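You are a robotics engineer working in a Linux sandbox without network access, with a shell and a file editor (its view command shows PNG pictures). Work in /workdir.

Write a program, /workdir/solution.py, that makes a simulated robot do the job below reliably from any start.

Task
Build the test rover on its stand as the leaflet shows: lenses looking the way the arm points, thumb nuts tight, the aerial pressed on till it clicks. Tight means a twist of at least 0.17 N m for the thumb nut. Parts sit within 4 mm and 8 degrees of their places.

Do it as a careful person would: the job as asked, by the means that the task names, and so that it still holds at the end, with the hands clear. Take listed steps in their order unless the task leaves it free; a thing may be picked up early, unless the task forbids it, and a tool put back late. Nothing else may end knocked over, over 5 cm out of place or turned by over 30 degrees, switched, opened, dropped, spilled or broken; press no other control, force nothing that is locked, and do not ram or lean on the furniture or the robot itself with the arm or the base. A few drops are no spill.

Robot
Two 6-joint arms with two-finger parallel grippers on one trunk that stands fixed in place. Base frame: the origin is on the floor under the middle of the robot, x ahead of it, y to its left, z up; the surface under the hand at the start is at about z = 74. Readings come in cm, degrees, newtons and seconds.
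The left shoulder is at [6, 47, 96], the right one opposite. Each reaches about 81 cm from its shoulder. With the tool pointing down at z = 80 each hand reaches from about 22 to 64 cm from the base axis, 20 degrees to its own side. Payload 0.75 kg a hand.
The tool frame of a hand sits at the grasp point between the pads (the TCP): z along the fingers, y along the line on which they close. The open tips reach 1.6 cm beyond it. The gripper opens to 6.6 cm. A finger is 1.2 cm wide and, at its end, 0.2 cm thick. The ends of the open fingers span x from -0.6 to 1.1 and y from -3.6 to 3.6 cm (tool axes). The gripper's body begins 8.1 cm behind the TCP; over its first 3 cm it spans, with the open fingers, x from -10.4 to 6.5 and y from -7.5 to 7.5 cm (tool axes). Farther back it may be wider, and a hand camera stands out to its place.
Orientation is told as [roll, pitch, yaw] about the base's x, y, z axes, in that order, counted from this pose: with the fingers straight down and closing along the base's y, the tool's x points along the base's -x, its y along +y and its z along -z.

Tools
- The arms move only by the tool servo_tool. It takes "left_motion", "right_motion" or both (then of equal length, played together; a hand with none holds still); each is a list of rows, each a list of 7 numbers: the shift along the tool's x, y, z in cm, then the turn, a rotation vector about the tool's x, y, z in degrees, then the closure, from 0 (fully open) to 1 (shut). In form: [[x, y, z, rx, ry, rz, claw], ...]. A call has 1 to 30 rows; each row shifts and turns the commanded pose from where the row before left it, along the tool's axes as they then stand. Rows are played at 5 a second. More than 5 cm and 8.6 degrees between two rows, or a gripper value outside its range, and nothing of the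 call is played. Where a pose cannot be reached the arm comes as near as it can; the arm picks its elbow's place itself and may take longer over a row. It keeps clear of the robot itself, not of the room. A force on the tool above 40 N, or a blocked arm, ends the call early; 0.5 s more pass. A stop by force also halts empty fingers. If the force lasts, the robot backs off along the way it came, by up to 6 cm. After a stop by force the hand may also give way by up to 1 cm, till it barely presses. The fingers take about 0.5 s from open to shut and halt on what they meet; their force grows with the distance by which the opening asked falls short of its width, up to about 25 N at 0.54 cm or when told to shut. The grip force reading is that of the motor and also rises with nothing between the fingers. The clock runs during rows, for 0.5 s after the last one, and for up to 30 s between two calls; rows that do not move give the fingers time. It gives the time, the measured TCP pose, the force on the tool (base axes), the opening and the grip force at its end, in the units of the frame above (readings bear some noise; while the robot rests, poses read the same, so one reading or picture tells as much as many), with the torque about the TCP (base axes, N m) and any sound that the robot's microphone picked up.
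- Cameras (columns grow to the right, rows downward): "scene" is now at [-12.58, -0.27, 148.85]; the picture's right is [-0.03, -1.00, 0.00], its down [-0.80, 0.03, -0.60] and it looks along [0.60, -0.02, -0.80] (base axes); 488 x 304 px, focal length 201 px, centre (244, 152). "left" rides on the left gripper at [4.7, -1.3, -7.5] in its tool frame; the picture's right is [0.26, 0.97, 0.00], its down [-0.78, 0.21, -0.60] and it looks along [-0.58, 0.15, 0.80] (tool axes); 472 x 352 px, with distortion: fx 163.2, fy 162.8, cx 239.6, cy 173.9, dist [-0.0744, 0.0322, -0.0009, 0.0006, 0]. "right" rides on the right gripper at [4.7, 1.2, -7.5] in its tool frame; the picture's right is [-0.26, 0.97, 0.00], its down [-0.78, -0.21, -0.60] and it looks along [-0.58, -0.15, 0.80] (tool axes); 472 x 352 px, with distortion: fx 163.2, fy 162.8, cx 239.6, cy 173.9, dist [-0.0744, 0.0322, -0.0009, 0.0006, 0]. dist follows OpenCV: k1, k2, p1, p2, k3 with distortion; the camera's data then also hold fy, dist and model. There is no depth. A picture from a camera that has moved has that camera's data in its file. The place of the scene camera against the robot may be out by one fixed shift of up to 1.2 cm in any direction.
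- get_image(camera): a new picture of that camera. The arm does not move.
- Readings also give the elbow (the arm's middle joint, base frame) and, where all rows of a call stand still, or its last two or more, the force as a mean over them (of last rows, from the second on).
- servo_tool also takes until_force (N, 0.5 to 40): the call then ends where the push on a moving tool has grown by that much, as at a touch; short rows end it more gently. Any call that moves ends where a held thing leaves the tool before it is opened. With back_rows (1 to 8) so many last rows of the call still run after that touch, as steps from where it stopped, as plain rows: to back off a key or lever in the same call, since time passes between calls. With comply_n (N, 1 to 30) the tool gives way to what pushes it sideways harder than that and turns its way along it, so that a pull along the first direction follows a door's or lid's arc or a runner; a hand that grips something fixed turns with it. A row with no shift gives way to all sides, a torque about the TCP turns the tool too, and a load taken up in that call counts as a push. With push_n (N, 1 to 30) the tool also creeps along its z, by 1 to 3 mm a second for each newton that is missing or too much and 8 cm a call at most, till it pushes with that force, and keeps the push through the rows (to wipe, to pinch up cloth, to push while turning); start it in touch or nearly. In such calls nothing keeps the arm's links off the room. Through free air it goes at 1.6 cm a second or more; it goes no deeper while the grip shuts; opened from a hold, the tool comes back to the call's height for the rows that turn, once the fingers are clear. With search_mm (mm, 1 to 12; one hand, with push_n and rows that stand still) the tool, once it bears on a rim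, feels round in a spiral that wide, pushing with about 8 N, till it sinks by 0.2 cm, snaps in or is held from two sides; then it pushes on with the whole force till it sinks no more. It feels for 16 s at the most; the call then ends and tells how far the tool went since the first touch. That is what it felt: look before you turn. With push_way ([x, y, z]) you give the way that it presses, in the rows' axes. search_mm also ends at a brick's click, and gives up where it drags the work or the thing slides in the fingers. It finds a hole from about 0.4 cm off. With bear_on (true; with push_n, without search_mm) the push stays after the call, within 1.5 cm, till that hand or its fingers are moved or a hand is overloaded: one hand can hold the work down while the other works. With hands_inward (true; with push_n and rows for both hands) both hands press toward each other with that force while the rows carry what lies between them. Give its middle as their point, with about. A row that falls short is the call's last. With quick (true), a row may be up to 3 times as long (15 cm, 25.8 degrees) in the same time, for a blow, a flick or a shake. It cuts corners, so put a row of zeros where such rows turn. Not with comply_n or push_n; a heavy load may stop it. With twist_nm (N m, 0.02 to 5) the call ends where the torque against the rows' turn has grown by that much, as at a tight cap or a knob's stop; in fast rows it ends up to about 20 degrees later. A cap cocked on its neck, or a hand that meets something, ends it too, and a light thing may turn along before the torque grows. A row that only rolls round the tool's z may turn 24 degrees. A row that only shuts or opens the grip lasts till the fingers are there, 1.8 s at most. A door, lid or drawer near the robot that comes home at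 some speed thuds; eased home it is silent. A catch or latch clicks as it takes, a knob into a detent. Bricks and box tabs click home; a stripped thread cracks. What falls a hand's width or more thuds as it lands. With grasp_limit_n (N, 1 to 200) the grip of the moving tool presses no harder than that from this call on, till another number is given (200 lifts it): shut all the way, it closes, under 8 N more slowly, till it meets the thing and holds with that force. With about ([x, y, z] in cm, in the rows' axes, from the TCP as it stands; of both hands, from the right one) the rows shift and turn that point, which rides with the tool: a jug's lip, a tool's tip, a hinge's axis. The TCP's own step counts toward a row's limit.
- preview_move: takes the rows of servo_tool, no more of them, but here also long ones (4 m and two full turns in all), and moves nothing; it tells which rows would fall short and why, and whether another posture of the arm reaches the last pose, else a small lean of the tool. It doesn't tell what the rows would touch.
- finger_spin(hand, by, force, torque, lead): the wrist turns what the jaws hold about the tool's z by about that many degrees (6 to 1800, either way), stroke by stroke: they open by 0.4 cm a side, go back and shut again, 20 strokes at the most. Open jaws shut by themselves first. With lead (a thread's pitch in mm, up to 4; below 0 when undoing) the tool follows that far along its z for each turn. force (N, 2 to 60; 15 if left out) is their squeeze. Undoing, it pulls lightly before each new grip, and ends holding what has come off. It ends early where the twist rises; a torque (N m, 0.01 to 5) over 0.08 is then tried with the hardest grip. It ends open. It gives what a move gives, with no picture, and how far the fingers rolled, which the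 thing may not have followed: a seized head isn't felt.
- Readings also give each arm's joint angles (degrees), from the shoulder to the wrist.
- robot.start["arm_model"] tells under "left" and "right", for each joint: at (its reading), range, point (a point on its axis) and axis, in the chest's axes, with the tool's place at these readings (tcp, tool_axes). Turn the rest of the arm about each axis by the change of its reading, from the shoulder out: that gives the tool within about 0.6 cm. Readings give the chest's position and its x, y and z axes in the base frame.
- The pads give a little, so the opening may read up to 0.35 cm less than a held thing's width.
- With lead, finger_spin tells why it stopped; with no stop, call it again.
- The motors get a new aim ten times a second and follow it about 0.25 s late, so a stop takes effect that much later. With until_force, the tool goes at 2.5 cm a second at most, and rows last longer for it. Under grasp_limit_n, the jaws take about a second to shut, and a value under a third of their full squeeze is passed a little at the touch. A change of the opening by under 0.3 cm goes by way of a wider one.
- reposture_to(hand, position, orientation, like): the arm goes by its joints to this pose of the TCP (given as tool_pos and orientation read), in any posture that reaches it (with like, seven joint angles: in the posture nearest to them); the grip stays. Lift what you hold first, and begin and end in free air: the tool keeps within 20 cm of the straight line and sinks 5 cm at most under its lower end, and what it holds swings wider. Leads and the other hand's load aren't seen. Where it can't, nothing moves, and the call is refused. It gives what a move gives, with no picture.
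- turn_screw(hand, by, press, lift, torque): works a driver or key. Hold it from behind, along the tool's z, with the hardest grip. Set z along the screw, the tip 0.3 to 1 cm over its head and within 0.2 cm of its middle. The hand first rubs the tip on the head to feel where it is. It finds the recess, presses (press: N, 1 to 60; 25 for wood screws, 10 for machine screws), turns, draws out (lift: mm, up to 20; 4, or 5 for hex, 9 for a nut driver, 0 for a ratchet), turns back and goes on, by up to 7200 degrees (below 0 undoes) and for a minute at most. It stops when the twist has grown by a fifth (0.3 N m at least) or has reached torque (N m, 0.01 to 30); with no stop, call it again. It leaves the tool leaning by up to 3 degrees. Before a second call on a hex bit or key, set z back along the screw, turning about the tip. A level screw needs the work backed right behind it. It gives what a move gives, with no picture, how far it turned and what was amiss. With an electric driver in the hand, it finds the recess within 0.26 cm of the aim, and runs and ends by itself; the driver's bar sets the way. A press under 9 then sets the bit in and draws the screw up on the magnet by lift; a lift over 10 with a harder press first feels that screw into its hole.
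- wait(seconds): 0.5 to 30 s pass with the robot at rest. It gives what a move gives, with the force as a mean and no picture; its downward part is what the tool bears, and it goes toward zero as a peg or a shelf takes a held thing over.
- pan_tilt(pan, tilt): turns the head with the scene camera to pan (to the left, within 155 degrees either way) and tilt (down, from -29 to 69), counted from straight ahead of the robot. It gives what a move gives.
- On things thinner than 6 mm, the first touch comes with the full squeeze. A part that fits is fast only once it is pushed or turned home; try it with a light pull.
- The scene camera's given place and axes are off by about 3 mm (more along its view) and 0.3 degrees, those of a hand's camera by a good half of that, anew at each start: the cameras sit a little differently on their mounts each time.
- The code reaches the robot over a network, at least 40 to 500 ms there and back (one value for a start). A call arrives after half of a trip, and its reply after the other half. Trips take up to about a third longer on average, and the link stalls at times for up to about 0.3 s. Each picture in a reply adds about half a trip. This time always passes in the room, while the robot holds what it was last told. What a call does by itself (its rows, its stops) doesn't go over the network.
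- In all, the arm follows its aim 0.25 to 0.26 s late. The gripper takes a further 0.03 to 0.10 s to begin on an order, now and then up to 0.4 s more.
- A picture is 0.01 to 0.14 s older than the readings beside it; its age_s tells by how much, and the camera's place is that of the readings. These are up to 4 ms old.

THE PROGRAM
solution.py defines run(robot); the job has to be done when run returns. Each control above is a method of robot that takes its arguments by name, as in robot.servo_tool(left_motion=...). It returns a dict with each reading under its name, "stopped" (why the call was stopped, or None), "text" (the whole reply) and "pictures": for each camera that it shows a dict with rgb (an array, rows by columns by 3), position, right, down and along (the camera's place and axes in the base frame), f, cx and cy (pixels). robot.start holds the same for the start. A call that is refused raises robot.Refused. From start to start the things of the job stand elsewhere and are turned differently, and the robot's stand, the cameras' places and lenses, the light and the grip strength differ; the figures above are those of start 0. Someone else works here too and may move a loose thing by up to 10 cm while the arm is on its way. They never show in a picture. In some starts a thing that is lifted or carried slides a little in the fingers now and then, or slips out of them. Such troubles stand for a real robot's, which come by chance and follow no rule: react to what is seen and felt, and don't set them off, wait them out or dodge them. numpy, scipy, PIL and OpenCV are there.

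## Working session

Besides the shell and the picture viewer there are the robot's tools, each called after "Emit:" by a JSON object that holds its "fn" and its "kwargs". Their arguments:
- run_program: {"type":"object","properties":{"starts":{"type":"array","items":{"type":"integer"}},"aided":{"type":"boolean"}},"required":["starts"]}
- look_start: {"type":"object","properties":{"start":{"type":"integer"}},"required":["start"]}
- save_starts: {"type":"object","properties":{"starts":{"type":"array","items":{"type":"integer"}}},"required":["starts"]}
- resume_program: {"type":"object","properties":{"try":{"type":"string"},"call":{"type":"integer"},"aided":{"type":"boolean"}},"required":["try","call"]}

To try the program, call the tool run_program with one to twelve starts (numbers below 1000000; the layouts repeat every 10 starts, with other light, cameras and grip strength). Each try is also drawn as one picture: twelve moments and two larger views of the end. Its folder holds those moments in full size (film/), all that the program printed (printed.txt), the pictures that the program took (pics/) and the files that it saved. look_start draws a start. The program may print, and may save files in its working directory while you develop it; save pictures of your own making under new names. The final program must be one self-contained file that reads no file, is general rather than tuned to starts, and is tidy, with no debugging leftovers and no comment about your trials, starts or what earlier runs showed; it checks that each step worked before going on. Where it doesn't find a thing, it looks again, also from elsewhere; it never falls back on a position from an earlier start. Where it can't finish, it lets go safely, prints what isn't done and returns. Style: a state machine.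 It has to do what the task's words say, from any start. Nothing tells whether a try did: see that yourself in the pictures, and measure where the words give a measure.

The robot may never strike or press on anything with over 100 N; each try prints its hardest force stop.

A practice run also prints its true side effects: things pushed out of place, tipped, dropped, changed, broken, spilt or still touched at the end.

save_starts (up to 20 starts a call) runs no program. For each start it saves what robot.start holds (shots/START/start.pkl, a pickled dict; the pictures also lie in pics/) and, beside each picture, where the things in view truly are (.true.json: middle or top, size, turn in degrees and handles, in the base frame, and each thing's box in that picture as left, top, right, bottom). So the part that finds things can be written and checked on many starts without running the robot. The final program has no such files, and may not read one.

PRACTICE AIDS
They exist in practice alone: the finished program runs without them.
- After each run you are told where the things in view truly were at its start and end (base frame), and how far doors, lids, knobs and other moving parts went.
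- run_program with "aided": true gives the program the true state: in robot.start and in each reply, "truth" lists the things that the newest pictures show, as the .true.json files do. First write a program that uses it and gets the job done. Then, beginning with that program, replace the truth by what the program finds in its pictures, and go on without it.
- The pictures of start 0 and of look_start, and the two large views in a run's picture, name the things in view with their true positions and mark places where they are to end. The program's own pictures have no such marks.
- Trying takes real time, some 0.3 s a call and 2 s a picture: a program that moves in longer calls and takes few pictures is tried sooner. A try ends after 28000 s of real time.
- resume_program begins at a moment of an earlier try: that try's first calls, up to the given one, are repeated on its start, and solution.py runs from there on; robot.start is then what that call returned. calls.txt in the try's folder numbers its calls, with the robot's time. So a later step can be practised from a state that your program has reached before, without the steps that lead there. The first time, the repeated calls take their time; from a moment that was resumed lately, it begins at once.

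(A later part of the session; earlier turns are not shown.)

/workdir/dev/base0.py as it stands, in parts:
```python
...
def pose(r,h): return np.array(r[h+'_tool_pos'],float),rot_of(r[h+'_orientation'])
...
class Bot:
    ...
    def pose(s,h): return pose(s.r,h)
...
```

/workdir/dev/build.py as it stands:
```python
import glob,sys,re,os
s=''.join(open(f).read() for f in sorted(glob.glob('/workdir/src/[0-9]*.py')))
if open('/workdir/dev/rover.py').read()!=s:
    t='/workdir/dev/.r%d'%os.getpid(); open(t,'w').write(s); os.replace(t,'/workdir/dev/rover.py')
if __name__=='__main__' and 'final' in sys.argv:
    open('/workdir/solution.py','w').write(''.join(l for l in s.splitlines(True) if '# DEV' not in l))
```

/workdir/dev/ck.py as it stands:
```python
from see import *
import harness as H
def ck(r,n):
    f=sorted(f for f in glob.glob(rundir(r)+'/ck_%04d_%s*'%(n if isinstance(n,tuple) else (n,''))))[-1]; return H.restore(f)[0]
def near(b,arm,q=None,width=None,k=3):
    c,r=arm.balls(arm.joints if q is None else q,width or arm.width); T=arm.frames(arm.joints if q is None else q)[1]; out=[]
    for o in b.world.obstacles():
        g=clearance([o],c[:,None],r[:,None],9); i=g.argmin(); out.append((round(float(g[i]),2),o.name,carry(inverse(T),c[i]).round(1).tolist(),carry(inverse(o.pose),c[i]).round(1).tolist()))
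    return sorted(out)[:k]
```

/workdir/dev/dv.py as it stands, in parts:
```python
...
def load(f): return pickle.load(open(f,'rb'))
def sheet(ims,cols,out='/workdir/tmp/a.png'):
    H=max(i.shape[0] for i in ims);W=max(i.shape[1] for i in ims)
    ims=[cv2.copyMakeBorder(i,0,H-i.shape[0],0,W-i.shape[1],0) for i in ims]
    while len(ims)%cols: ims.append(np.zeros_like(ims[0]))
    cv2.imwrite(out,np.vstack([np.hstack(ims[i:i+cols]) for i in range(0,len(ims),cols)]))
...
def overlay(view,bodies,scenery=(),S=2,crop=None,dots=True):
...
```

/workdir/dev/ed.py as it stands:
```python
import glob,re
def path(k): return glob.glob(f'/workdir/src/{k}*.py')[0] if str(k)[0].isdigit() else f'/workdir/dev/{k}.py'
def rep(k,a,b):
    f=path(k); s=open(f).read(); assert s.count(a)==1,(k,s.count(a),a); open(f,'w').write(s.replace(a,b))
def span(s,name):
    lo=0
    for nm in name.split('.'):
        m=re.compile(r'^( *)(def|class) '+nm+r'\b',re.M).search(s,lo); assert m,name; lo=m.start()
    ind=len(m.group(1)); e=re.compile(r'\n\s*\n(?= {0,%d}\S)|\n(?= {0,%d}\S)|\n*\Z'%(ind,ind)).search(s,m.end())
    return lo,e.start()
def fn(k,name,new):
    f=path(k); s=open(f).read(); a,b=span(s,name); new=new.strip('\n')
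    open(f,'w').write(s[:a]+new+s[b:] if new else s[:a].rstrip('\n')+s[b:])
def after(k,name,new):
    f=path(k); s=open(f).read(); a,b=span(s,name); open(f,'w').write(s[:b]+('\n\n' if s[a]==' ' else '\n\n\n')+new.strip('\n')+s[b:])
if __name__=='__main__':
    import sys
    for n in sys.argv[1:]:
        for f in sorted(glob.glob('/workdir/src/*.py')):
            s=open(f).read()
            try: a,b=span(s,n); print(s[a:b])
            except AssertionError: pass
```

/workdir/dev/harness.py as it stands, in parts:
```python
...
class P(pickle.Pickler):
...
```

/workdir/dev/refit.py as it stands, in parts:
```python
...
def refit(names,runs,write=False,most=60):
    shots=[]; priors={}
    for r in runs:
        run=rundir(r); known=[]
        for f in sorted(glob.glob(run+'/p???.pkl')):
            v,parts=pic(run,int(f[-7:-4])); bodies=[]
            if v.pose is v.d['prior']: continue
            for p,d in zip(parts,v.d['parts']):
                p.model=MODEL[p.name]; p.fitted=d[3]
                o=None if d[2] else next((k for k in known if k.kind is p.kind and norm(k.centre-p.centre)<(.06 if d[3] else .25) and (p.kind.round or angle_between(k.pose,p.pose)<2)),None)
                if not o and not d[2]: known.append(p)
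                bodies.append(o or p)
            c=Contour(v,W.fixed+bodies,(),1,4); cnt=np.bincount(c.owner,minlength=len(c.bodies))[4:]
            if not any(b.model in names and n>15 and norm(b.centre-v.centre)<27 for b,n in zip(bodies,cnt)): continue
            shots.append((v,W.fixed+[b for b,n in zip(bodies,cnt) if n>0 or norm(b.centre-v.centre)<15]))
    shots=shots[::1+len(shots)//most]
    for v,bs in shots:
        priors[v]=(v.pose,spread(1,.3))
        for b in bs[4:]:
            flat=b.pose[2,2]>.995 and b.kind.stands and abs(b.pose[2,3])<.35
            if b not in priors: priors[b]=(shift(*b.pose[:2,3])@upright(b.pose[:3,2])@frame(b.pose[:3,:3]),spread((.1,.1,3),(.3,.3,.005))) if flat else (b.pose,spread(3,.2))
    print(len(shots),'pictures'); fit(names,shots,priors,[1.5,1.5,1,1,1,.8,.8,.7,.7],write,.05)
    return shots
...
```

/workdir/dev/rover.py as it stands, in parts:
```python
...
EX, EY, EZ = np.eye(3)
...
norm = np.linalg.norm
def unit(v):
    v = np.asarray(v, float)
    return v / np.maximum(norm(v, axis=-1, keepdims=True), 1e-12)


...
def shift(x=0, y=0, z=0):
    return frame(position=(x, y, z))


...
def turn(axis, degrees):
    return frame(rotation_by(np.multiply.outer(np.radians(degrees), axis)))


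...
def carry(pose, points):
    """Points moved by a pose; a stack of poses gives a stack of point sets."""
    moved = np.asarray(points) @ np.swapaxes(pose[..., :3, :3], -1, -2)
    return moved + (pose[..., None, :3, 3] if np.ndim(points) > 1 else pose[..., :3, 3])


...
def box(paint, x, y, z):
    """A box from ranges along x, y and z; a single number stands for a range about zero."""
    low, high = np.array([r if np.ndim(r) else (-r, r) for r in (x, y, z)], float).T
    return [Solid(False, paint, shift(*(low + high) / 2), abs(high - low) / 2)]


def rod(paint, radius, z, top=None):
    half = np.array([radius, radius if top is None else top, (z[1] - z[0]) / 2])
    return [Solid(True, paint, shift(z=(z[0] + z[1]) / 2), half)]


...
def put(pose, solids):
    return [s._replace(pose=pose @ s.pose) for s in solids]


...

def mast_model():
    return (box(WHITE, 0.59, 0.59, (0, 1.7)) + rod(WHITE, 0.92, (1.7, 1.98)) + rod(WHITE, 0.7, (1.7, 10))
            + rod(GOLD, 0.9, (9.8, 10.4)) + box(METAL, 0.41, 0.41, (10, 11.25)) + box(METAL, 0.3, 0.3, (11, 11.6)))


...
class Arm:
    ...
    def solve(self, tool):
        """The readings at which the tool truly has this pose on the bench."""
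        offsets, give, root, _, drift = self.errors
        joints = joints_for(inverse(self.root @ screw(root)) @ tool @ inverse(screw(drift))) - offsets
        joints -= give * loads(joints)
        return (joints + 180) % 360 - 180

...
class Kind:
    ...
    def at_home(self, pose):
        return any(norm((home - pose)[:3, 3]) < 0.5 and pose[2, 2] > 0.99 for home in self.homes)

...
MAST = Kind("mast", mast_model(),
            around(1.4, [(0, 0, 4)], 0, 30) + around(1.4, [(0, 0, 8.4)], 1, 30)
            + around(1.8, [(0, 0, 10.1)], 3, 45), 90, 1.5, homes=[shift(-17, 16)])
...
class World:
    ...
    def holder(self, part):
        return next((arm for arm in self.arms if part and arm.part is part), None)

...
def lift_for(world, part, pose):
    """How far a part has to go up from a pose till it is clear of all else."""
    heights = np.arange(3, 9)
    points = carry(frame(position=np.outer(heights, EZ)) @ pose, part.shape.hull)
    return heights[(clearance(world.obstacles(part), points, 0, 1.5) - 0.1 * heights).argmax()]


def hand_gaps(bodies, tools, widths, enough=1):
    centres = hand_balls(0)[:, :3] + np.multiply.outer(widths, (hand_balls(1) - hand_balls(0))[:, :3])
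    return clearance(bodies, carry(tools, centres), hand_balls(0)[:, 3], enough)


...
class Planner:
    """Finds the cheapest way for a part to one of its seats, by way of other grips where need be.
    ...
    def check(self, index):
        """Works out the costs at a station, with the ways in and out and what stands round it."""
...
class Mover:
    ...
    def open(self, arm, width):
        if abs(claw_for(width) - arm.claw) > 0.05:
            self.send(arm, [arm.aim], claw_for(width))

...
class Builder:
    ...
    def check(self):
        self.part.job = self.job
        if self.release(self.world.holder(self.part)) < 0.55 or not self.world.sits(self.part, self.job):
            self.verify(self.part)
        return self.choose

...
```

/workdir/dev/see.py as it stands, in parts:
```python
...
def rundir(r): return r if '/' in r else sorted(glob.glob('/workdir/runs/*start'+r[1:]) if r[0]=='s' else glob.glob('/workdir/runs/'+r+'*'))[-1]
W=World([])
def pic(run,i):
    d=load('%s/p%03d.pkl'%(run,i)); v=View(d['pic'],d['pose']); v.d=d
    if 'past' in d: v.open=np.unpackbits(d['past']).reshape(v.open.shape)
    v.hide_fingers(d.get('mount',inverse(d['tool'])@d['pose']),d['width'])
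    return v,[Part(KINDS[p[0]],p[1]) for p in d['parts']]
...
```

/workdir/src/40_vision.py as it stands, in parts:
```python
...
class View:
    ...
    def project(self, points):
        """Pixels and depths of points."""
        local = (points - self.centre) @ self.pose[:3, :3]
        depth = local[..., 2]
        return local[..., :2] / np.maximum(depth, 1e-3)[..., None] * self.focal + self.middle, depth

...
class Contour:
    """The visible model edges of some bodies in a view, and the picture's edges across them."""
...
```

```bash
cd /workdir/dev; ./py ed.py Shape; ./py ed.py Scene
```

```text
class Shape:
    """A rigid set of solids, with points sampled along its edges and over its faces."""

    def __init__(self, solids, step=0.25):
        self.round = np.array([s.round for s in solids])
        self.paint = np.array([s.paint for s in solids])
        self.pose = np.array([s.pose for s in solids])
        self.half = np.array([s.half for s in solids])
        self.into = inverse(self.pose).astype(np.float32)
        self.extent = self.half.copy()
        self.extent[self.round, :2] = self.half[self.round, :2].max(1, keepdims=True)
        self._sample_edges(step)

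    def points(self, index, spots):
        """Places of spots that are given in their solids' own measure, from -1 to 1."""
        scale = self.half[index].copy()
        radius = (scale[:, 0] * (1 - spots[:, 2]) + scale[:, 1] * (1 + spots[:, 2])) / 2
        scale[:, :2] = np.where(self.round[index, None], radius[:, None], scale[:, :2])
        return self.directions(index, spots * scale) + self.pose[index, :3, 3]

    def directions(self, index, vectors):
        return np.einsum("nij,nj->ni", self.pose[index, :3, :3], vectors)

    def distances(self, points):
        """Signed distances from each solid to each point."""
        local = self.into[:, :3, :3] @ points.T.astype(np.float32) + self.into[:, :3, 3:]
        gap = abs(local) - self.half[..., None].astype(np.float32)
        (x, y, z), (lower, upper, half) = local[self.round].swapaxes(0, 1), self.half[self.round].T[..., None]
        slope, out = (upper - lower) / (2 * half), np.sqrt(x * x + y * y)
        flank = (out - (lower + upper) / 2 - slope * np.clip(z, -half, half)) / np.hypot(1, slope)
        gap[self.round, 0], gap[self.round, 1] = np.maximum(flank, out - np.maximum(lower, upper)), -99
        outside = np.maximum(gap, 0)
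        return np.sqrt((outside * outside).sum(1)) + np.minimum(gap.max(1), 0)

    @cached_property
    def faces(self):
        """Points scattered over the surface, with their normals and paints."""
        random, areas = np.random.default_rng(0), self.extent.prod(1, keepdims=True) / self.extent
        index, axis = np.divmod(random.choice(areas.size, 2000, p=areas.ravel() / areas.sum()), 3)
        spots = random.uniform(-1, 1, (len(index), 3))
        normals = np.eye(3)[axis] * np.sign(spots)
        spots = np.where(normals, normals, spots)
        rods = self.round[index]
        spots[rods, :2] = unit(spots[rods, :2]) * abs(spots[rods, :2]).max(1, keepdims=True)
        half, flank = self.half[index], rods & (axis < 2)
        normals[flank] = unit(np.c_[spots[:, :2], (half[:, 0] - half[:, 1]) / (2 * half[:, 2])])[flank]
        points, normals = self.points(index, spots), self.directions(index, normals)
        bare = self.paint_at(points + 0.01 * normals) == UNKNOWN
        return points[bare], normals[bare], self.paint[index[bare]]

    @cached_property
    def hull(self):
        """A few points that stand for the shape when it is carried past other things."""
        points = np.vstack([self.edges, self.faces[0]])
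        return points[spaced(points, int(20 + 7 * self.radius))]

    @cached_property
    def beds(self):
        """Poses in which the shape lies on a face of its convex hull, the likeliest first, and their chances."""
        hull = ConvexHull(self.edges)
        a, b, c = self.edges[hull.simplices].swapaxes(0, 1)
        _, first, face = np.unique(np.round(hull.equations[:, :3] * 20) + 0, True, True, axis=0)
        areas = np.bincount(face, norm(np.cross(b - a, c - a), axis=1))
        order = np.argsort(-areas)
        return (np.array([shift(z=-plane[3]) @ upright(-plane[:3]) for plane in hull.equations[first[order]]]),
                areas[order] / areas.sum())

    @cached_property
    def sights(self):
        """Many directions; for each 60 points that show and 20 just beside them, their paints, and the area."""
        random, found = np.random.default_rng(0), []
        directions, cell = unit(random.normal(size=(3000, 3))), (self.radius + 0.8) / 22
        grid = np.mgrid[-22:23, -22:23, :1].reshape(3, -1).T * cell
        for direction in directions[spaced(directions, 150)]:
            eye = self.middle + 30 * direction
            scene = Scene([Body("", self, np.eye(4))], eye)
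            rays = unit(grid @ upright(direction)[:3, :3] - 30 * direction)
            depth, met = scene.cast(rays)
            gaps, (rows, columns) = distance_transform_edt(met.reshape(45, 45) < 0, cell, return_indices=True)
            zones = np.flatnonzero(met >= 0), np.flatnonzero(abs(gaps - 0.55 - cell) < cell / 2)
            some = np.concatenate([zone[((np.arange(count) + random.random(count)) * len(zone) / count).astype(int)]
                                   for zone, count in zip(zones, (60, 20))])
            nearest = (45 * rows + columns).ravel()[some]
            found.append((direction, np.float32(eye + rays[some] * depth[nearest, None]).T, scene.paint[met[nearest]],
                          len(zones[0]) * cell ** 2))
        return [np.array(column) for column in zip(*found)]

    def paint_at(self, points):
        distances = self.distances(points)
        return np.where(distances.min(0) < 0, self.paint[distances.argmin(0)], UNKNOWN)

    def _sample_edges(self, step):
        found = []
        for i, half in enumerate(self.half):
            if self.round[i]:
                for end, radius in ((-1, half[0]), (1, half[1])):
                    around = np.linspace(0, 2 * np.pi, max(8, int(6.3 * radius / step)), False)
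                    out = np.c_[np.cos(around), np.sin(around), 0 * around]
                    found.append((i, out + end * EZ, np.cross(EZ, out), out, end * EZ))
                continue
            for axis, a, b in itertools.product(range(3), (-1, 1), (-1, 1)):
                along, first, second = np.roll(np.eye(3), -axis, 0)
                count = int(2 * half[axis] / max(step, half[axis] / 50) + 0.3)
                spots = np.outer((2 * np.arange(count) + 1 - count) / max(count, 1), along)
                found.append((i, spots + a * first + b * second, along, a * first, b * second))
        index = np.concatenate([np.full(len(f[1]), f[0]) for f in found])
        line = np.concatenate([np.full(len(f[1]), n) for n, f in enumerate(found)])
        spots, along, first, second = (
            np.vstack([np.broadcast_to(f[k], f[1].shape) for f in found]) for k in range(1, 5))
        points = self.points(index, spots)
        self.low, self.high = points.min(0), points.max(0)
        self.middle = (self.low + self.high) / 2
        self.radius = norm(points - self.middle, axis=1).max()
        along, first, second = (self.directions(index, v) for v in (along, first, second))
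        beside = [self.paint_at(points + 0.004 * v)
                  for v in (first - second, second - first, first + second)]
        flush = ((np.maximum(*beside[:2]) == self.paint[index]) & (np.minimum(*beside[:2]) == UNKNOWN)
                 & (beside[0] != beside[1]))
        keep = np.where(beside[2] == UNKNOWN, ~flush,
                        (beside[0] == UNKNOWN) | (beside[1] == UNKNOWN))
        keep &= abs(points).max(1) < KNOWN_SPAN
        self.edges, self.tangents, self.lines = points[keep], along[keep], line[keep]
        self.edge_solids, self.edge_spots = index[keep], spots[keep]
        counts = np.where(self.round, 2 * self.half[:, 2] / step + 0.3, 0).astype(int)
        self.flank_solids = np.repeat(np.arange(len(counts)), counts)
        self.flank_heights = np.concatenate([(2 * np.arange(n) + 1 - n) / max(n, 1) for n in counts])

    def outline(self, eye):
        """Edge points, with the flanks of the rods as seen from the eye: places, tangents, lines."""
        index = np.tile(self.flank_solids, 2)
        side = np.repeat([-1, 1], len(self.flank_solids))
        local, half = carry(inverse(self.pose), eye)[index], self.half[index]
        slope = (half[:, 1] - half[:, 0]) / (2 * half[:, 2])
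        ratio = (half[:, :2].mean(1) + slope * local[:, 2]) / (norm(local[:, :2], axis=1) + 1e-9)
        around = np.arctan2(local[:, 1], local[:, 0]) + side * np.arccos(np.clip(ratio, -1, 1))
        spots = np.c_[np.cos(around), np.sin(around), np.tile(self.flank_heights, 2)]
        along = self.directions(index, unit(np.c_[spots[:, :2] * slope[:, None], 0 * slope + 1]))
        seen = abs(ratio) < 1
        self.dev = np.r_[self.edge_solids, index[seen]], np.vstack([self.edge_spots, spots[seen]])  # DEV
        return (np.vstack([self.edges, self.points(index, spots)[seen]]),
                np.vstack([self.tangents, along[seen]]),
                np.r_[self.lines, (-2 * index - 1 - (side > 0))[seen]])
class Scene:
    """The solids of some bodies, ready for casting rays from one eye."""

    def __init__(self, bodies, eye):
        def gather(field):
            return np.concatenate([getattr(b.shape, field) for b in bodies])

        poses = np.concatenate([b.pose @ b.shape.pose for b in bodies])
        self.round, self.half, self.extent = gather("round"), gather("half"), gather("extent")
        self.paint = np.r_[gather("paint"), UNKNOWN]
        self.owner = np.r_[np.repeat(range(len(bodies)), [len(b.shape.half) for b in bodies]), -1]
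        self.axes, self.eye = poses[:, :3, :3], carry(inverse(poses), eye)
        towards = poses[:, :3, 3] - eye
        room = (towards ** 2).sum(1) - (self.extent ** 2).sum(1)
        self.towards = towards.astype(np.float32)
        self.cone = np.where(room > 0, np.sqrt(abs(room)) - 1e-3, -np.inf).astype(np.float32)

    def cast(self, rays):
        """For unit rays: how far they go, and the solid that they meet (-1 for none)."""
        ray, solid = np.nonzero(rays.astype(np.float32) @ self.towards.T > self.cone)
        way = np.einsum("ni,nij->jn", rays[ray], self.axes[solid]) + 1e-12
        eye, extent = self.eye[solid].T, self.extent[solid].T
        middle, width = -eye / way, extent / abs(way)
        enter, leave = (middle - width).max(0), (middle + width).min(0)
        rods = np.flatnonzero(self.round[solid] & (enter < leave))
        (ex, ey, ez), (wx, wy, wz), half = eye[:, rods], way[:, rods], self.half[solid[rods]].T
        slope = (half[1] - half[0]) / (2 * half[2])
        radius, growth = (half[0] + half[1]) / 2 + slope * ez, slope * wz
        a = wx * wx + wy * wy - growth * growth
        b = ex * wx + ey * wy - radius * growth
        c = ex * ex + ey * ey - radius * radius
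        first, root = enter[rods], b * b - a * c
        flank = (-b - np.sqrt(abs(root))) / a
        flank = np.where((root > 0) & (flank > first), flank, np.inf)
        enter[rods] = np.where((a * first + 2 * b) * first + c < 0, first, flank)
        hits = np.flatnonzero((enter < leave) & (enter > 0))
        hits = hits[np.argsort(-enter[hits])]
        depth, met = np.full(len(rays), np.inf), np.full(len(rays), -1)
        depth[ray[hits]], met[ray[hits]] = enter[hits], solid[hits]
        return depth, met
```

```bash
cd /workdir/dev; cat > /tmp/e.py <<'EOF'
from ed import *
after('20','walls','''def peg(paint, half, tip, z):
    """A square peg whose heights are those of its root, of the start of its taper and of its tip."""
    root, knee, end = z
    slant = shift(half, 0, knee) @ turn(EY, np.degrees(np.arctan2(tip - half, end - knee)))
    face = put(slant, box(paint, (0, (tip - half) * np.sign(end - knee)), tip, (0, np.hypot(tip - half, end - knee))))
    return sum((put(turn(EZ, angle), face) for angle in range(0, 360, 90)),
               box(paint, half, half, (root, knee)) + box(paint, tip, tip, (root, end)))
''')
fn('30','mast_model','''def mast_model():
    return (peg(WHITE, 0.59, 0.50, (1.7, 0.3, 0)) + rod(WHITE, 0.9, (1.7, 1.98)) + rod(WHITE, 0.62, (1.7, 10))
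            + rod(GOLD, 0.9, (9.8, 10.4)) + peg(METAL, 0.41, 0.31, (10, 11.4, 11.7)))
''')
EOF
./py /tmp/e.py; ./py build.py; sed -n 1,12p ba2.py | cut -c1-240; grep -h -o '"camera mast[^}]*' ../shots/0/pics/000_scene.true.json | head -2; python3 -c "
import json
for t in json.load(open('/workdir/shots/0/pics/000_scene.true.json'))['things']:
    if t['name'] in('camera mast','camera head'): print(t)"; time ./py refit.py mast 028_start101 028_start102 028_start103 | tail -8
```

```text
# fits the float literals of chosen models to pictures; see fit()
from dv import *
import ast
F='/workdir/src/30_models.py'
class Lite(Shape):
    def __init__(s,solids): s.round=np.array([x.round for x in solids]); s.pose=np.array([x.pose for x in solids]); s.half=np.array([x.half for x in solids])
def fit(names,shots,priors,blurs,write=True,small=.02):
    """shots: [(view,[bodies])]; bodies with .model in names get the fitted shape; priors {thing:(pose,cov)}"""
    src=open(F).read(); tree=ast.parse(src); P=[]
    class Tr(ast.NodeTransformer):
        fn=None
        def visit_FunctionDef(s,n):
"camera mast", "centre": [39.0, -0.3, 80.8], "size": [1.8, 1.8, 11.6], "yaw": -90.0, "tilt": 0, "foot_top_z": [75.0, 86.6], "box": [240, 142, 244, 158]
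{'name': 'camera mast', 'centre': [39.0, -0.3, 80.8], 'size': [1.8, 1.8, 11.6], 'yaw': -90.0, 'tilt': 0, 'foot_top_z': [75.0, 86.6], 'box': [240, 142, 244, 158]}
{'name': 'camera head', 'centre': [34.1, -10.0, 76.7], 'size': [3.6, 5.4, 3.4], 'yaw': 167.0, 'tilt': 0, 'foot_top_z': [75.0, 78.4], 'box': [258, 159, 272, 170]}
54 pictures
backing 0.698
    return (peg(WHITE, 0.59, 0.59, (1.64, 0.31, 0)) + rod(WHITE, 0.92, (2.01, 2.09)) + rod(WHITE, 0.68, (1.75, 10))
            + rod(GOLD, 0.88, (9.80, 10.39)) + peg(METAL, 0.43, 0.33, (10, 11.18, 11.63)))
unsure []
real	1m19.914s
user	1m15.827s
sys	0m2.967s
```

```bash
cd /workdir/dev; cat > /tmp/e.py <<'EOF'
from ed import *
fn('30','mast_model','''def mast_model():
    return (box(WHITE, 0.59, 0.59, (0, 2)) + rod(WHITE, 0.9, (1.7, 2.05)) + rod(WHITE, 0.68, (2, 10))
            + rod(GOLD, 0.89, (9.8, 10.39)) + peg(METAL, 0.43, 0.33, (10, 11.18, 58 / 5)))
''')
EOF
./py /tmp/e.py; ./py build.py; cat > t4.py <<'EOF'
from refit import *
S=refit(['mast'],['028_start101','028_start102','028_start103','027_start0'],True,90)
out=[]
for v,bs in S:
    m=[b for b in bs if getattr(b,'model','')=='mast'][0]; p=m.pose[:3,3]+m.pose[:3,2]; d=v.centre-p
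    c=Contour(v,bs,(),1,2); n=(norm(c.points-p,axis=1)<1.3)&(c.owner==c.bodies.index(m))
    out.append((-n.sum(),len(out),v,bs,p))
ims=[]
for n,_,v,bs,p in sorted(out)[:5]:
    for dots in(0,1): ims.append(overlay(v,bs,S=290/(4.4*v.focal/abs(v.project(p)[1])),crop=(p,2.2,290),dots=dots))
sheet(ims[::2]+ims[1::2],5)
EOF
./py t4.py | tail -5
```

```text
74 pictures
backing 0.679
    return (box(WHITE, 0.56, 0.60, (0, 2)) + rod(WHITE, 0.91, (2.00, 2.02)) + rod(WHITE, 0.70, (2, 10))
            + rod(GOLD, 0.89, (9.84, 10.43)) + peg(METAL, 0.43, 0.34, (10, 11.12, 58 / 5)))
unsure []Traceback (most recent call last):
  File "/workdir/dev/t4.py", line 6, in <module>
    c=Contour(v,bs,(),1,2); n=(norm(c.points-p,axis=1)<1.3)&(c.owner==c.bodies.index(m))
  File "/workdir/dev/rover.py", line 630, in __init__
    self.dev = [np.concatenate([b.dev[k] for b in bodies])[keep] for k in (0, 1)] if hasattr(bodies[0], "dev") else None  # DEV
                ~~~~~~~~~~~~~~~~~~~~~~~~~~~~~~~~~~~~~~~~~~^^^^^^
IndexError: index 13416 is out of bounds for axis 0 with size 13400
```

View /workdir/tmp/a.png

```text
The path /workdir/tmp/a.png does not exist. Please provide a valid path.
```

```bash
cd /workdir/dev; ./py build.py; cat > t4.py <<'EOF'
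from see import *
out=[]
for r in ['028_start101','028_start102','028_start103','027_start0']:
  for f in sorted(glob.glob(rundir(r)+'/p???.pkl')):
    d=load(f); M=[p for p in d['parts'] if p[0]=='mast']
    if not M or MAST.at_home(M[0][1]): continue
    p=carry(M[0][1],EZ)
    if norm(d['pose'][:3,3]-p)>22: continue
    v,bs=pic(rundir(r),int(f[-7:-4])); m=[b for b in bs if b.kind is MAST][0]; bs=W.fixed+bs
    c=Contour(v,bs,(),1,2); n=(norm(c.points-p,axis=1)<1.3)&(c.owner==c.bodies.index(m))
    out.append((-n.sum()*(1.3 if '102' in r else 1),len(out),v,bs,p))
ims=[]
for n,_,v,bs,p in sorted(out)[:15:3]:
    for dots in(0,1): ims.append(overlay(v,bs,S=290/(4.4*v.focal/abs(v.project(p)[1])),crop=(p,2.2,290),dots=dots))
sheet(ims[::2]+ims[1::2],5)
EOF
./py t4.py | tail -5
```

```text
Traceback (most recent call last):
  File "/workdir/dev/t4.py", line 10, in <module>
    c=Contour(v,bs,(),1,2); n=(norm(c.points-p,axis=1)<1.3)&(c.owner==c.bodies.index(m))
                                    ^^^^^^^^
AttributeError: 'Contour' object has no attribute 'points'. Did you mean: 'paints'?
```

View /workdir/tmp/a.png

```text
The path /workdir/tmp/a.png does not exist. Please provide a valid path.
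```

```bash
cd /workdir/dev; ./py ed.py Contour.__init__ | grep -n "self\.[a-z, .]* =" | cut -c1-150; sed -i 's/c\.points/c.places/' t4.py; ./py t4.py 2>&1 | tail -1
```

```text
20:        self.view, self.bodies, self.across = view, bodies, across
21:        self.owner, self.local, self.pixels = owner[keep], local[keep], pixels[keep]
22:        self.lines = np.unique(lines[keep], return_inverse=True)[1]
23:        self.paints = []
28:        self.dev = [np.concatenate([b.dev[k] for b in bodies])[keep] for k in (0, 1)] if hasattr(bodies[0], "dev") else None  # DEV
29:        self.steps = np.arange(-reach, reach + 0.1, 0.5)
30:        self.contrast, self.places = np.zeros(0), self.steps
31:        self.strength = self._strengths(points[keep]) if len(keep) else np.zeros((0, len(self.steps)))
32:        self.worth = (0.4 + 0.6 * self.contrast) / (1 + np.bincount(self.lines)[self.lines] / 12)
ValueError: operands could not be broadcast together with shapes (1229,5) (3,) 
```

```bash
cd /workdir/dev; sed -i 's/c\.places-p/c.local-EZ/' t4.py; ./py t4.py 2>&1 | tail -1
```

```text
(no output)
```

View /workdir/tmp/a.png

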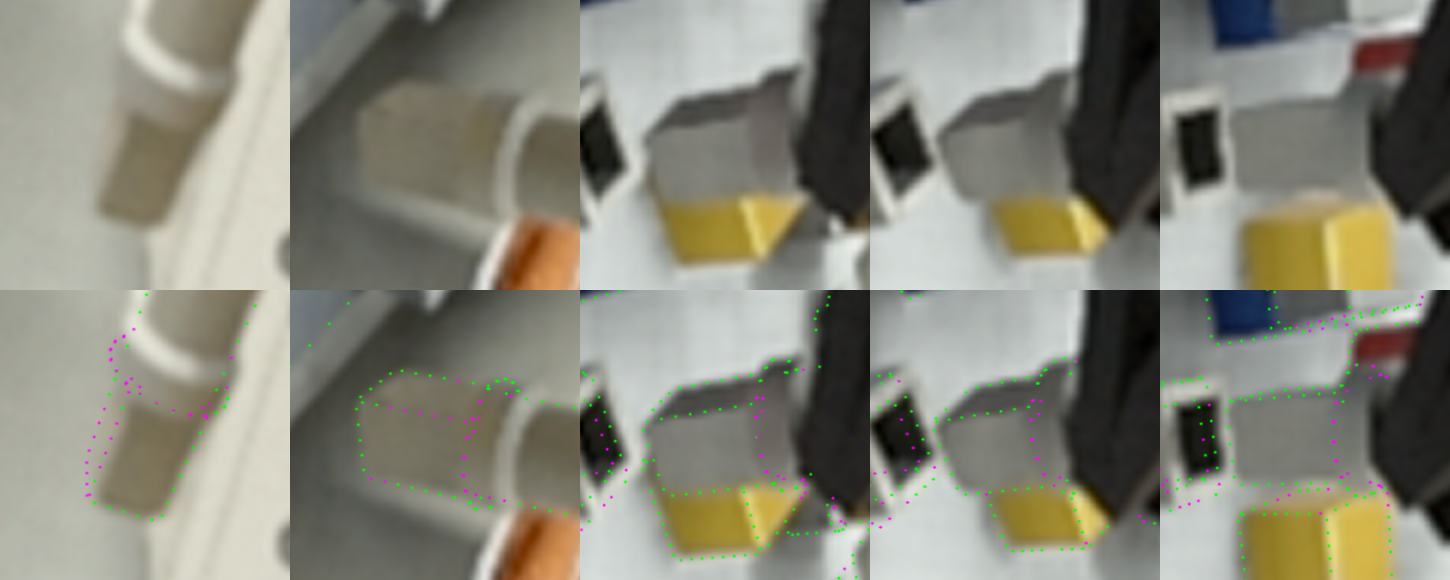

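```bash
cd /workdir/dev; cat > /tmp/e.py <<'EOF'
from ed import *
fn('30','mast_model','''def mast_model():
    return (peg(WHITE, 0.59, 1 / 2, (2, 2 / 5, 0)) + rod(WHITE, 0.9, (1.6, 2.2)) + rod(WHITE, 0.68, (2, 10))
            + rod(GOLD, 0.89, (9.8, 10.4)) + peg(METAL, 0.43, 0.33, (10, 11.18, 58 / 5)))
''')
EOF
./py /tmp/e.py; ./py build.py; (./py refit.py mast 028_start101 028_start102 028_start103 | tail -4 > /tmp/r1 &  ./py refit.py deck,head 028_start101 028_start103 027_start0 | tail -12 > /tmp/r2 & ./py refit.py leg,chassis 028_start101 028_start103 028_start107 | tail -16 > /tmp/r3; wait); cat /tmp/r[123]; nproc
```

```text
Still running in the background as job /tmp/bash_jobs.1000/cc3cf3a9b6d1 (pid 8630).
```

```bash
cat /tmp/r[123]; nproc
```

```text
backing 0.722
    return (peg(WHITE, 0.59, 1 / 2, (2, 2 / 5, 0)) + rod(WHITE, 0.90, (1.95, 2.57)) + rod(WHITE, 0.71, (2, 10))
            + rod(GOLD, 0.89, (9.83, 10.42)) + peg(METAL, 0.43, 0.34, (10, 11.21, 58 / 5)))
unsure []
55 pictures
backing 0.914
    top = 0.34
    solids = (box(METAL, 10, 6.28, (0, top)) + box(GOLD, 1.35, 1.15, (top, 2.46))
              + at(-4.51, 3.00, rod(WHITE, 0.78, (top, 1.67)) + rod(BLACK, 0.44, (top, 1.69)))
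              + at(-4.49, -3.41, rod(RED, 0.37, (top, 1.11)))
              + at(5, -3, walls(WHITE, 0.84, 0.90, 0.26, (top, 2.04))))
        solids += at(0, side * 5, walls(BLUE, 1.50, 0.61, 0.28, (top, 1.74)))
        solids += at(side * 8.60, 0, rod(BLACK, 0.35, (0.10, top + 0.04)))
    solids = box(WHITE, 1.38, 2.67, (1.31, 3.31)) + walls(WHITE, 0.65, 0.98, 0.35, (0, 1.50))
        solids += put(shift(0, side * 1.71, 2.34) @ turn(EY, 90), rod(BLACK, 0.74, (1, 2.20)))
unsure [('deck', 8.6), ('head', 1.5)]
2
```

```bash
cd /workdir/dev; cat ed.py | head -30 | cut -c1-150; cat > t4.py <<'EOF'
from ck import *
b=ck('028_start101',(351,'plan')); w=b.world; arm=w.holder(b.part)
seat=w.seat(b.job); P=Planner(w,b.part,[seat]); t=seat@arm.grip
print(P.costs[1,0,-1],arm.solve(t),unit(t[:3,:3]@arm.mount[:3,3])); P.check(1); print(P.costs[1,0,-1],lift_for(w,b.part,seat))
for back,up in((0,0),(6,0),(0,lift_for(w,b.part,seat))): m=shift(z=up)@t@shift(z=-back); print(arm.solve(m),hand_gaps(P.bodies,m[None],3.2))
EOF
./py t4.py
```

```text
import glob,re
def path(k): return glob.glob(f'/workdir/src/{k}*.py')[0] if str(k)[0].isdigit() else f'/workdir/dev/{k}.py'
def rep(k,a,b):
    f=path(k); s=open(f).read(); assert s.count(a)==1,(k,s.count(a),a); open(f,'w').write(s.replace(a,b))
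def span(s,name):
    lo=0
    for nm in name.split('.'):
        m=re.compile(r'^( *)(def|class) '+nm+r'\b',re.M).search(s,lo); assert m,name; lo=m.start()
    ind=len(m.group(1)); e=re.compile(r'\n\s*\n(?= {0,%d}\S)|\n(?= {0,%d}\S)|\n*\Z'%(ind,ind)).search(s,m.end())
    return lo,e.start()
def fn(k,name,new):
    f=path(k); s=open(f).read(); a,b=span(s,name); new=new.strip('\n')
    open(f,'w').write(s[:a]+new+s[b:] if new else s[:a].rstrip('\n')+s[b:])
def after(k,name,new):
    f=path(k); s=open(f).read(); a,b=span(s,name); open(f,'w').write(s[:b]+('\n\n' if s[a]==' ' else '\n\n\n')+new.strip('\n')+s[b:])
if __name__=='__main__':
    import sys
    for n in sys.argv[1:]:
        for f in sorted(glob.glob('/workdir/src/*.py')):
            s=open(f).read()
            try: a,b=span(s,n); print(s[a:b])
            except AssertionError: pass
4.8197765 [-39.19  65.91  27.82  30.53  61.19 131.24] [-0.09  0.1   0.99]
inf 6
[-39.19  65.91  27.82  30.53  61.19 131.24] [1.]
[-41.68  52.5   44.97  32.62  59.13 126.63] [1.]
[-39.2   68.48  11.21  27.83  73.74 138.07] [1.]
```

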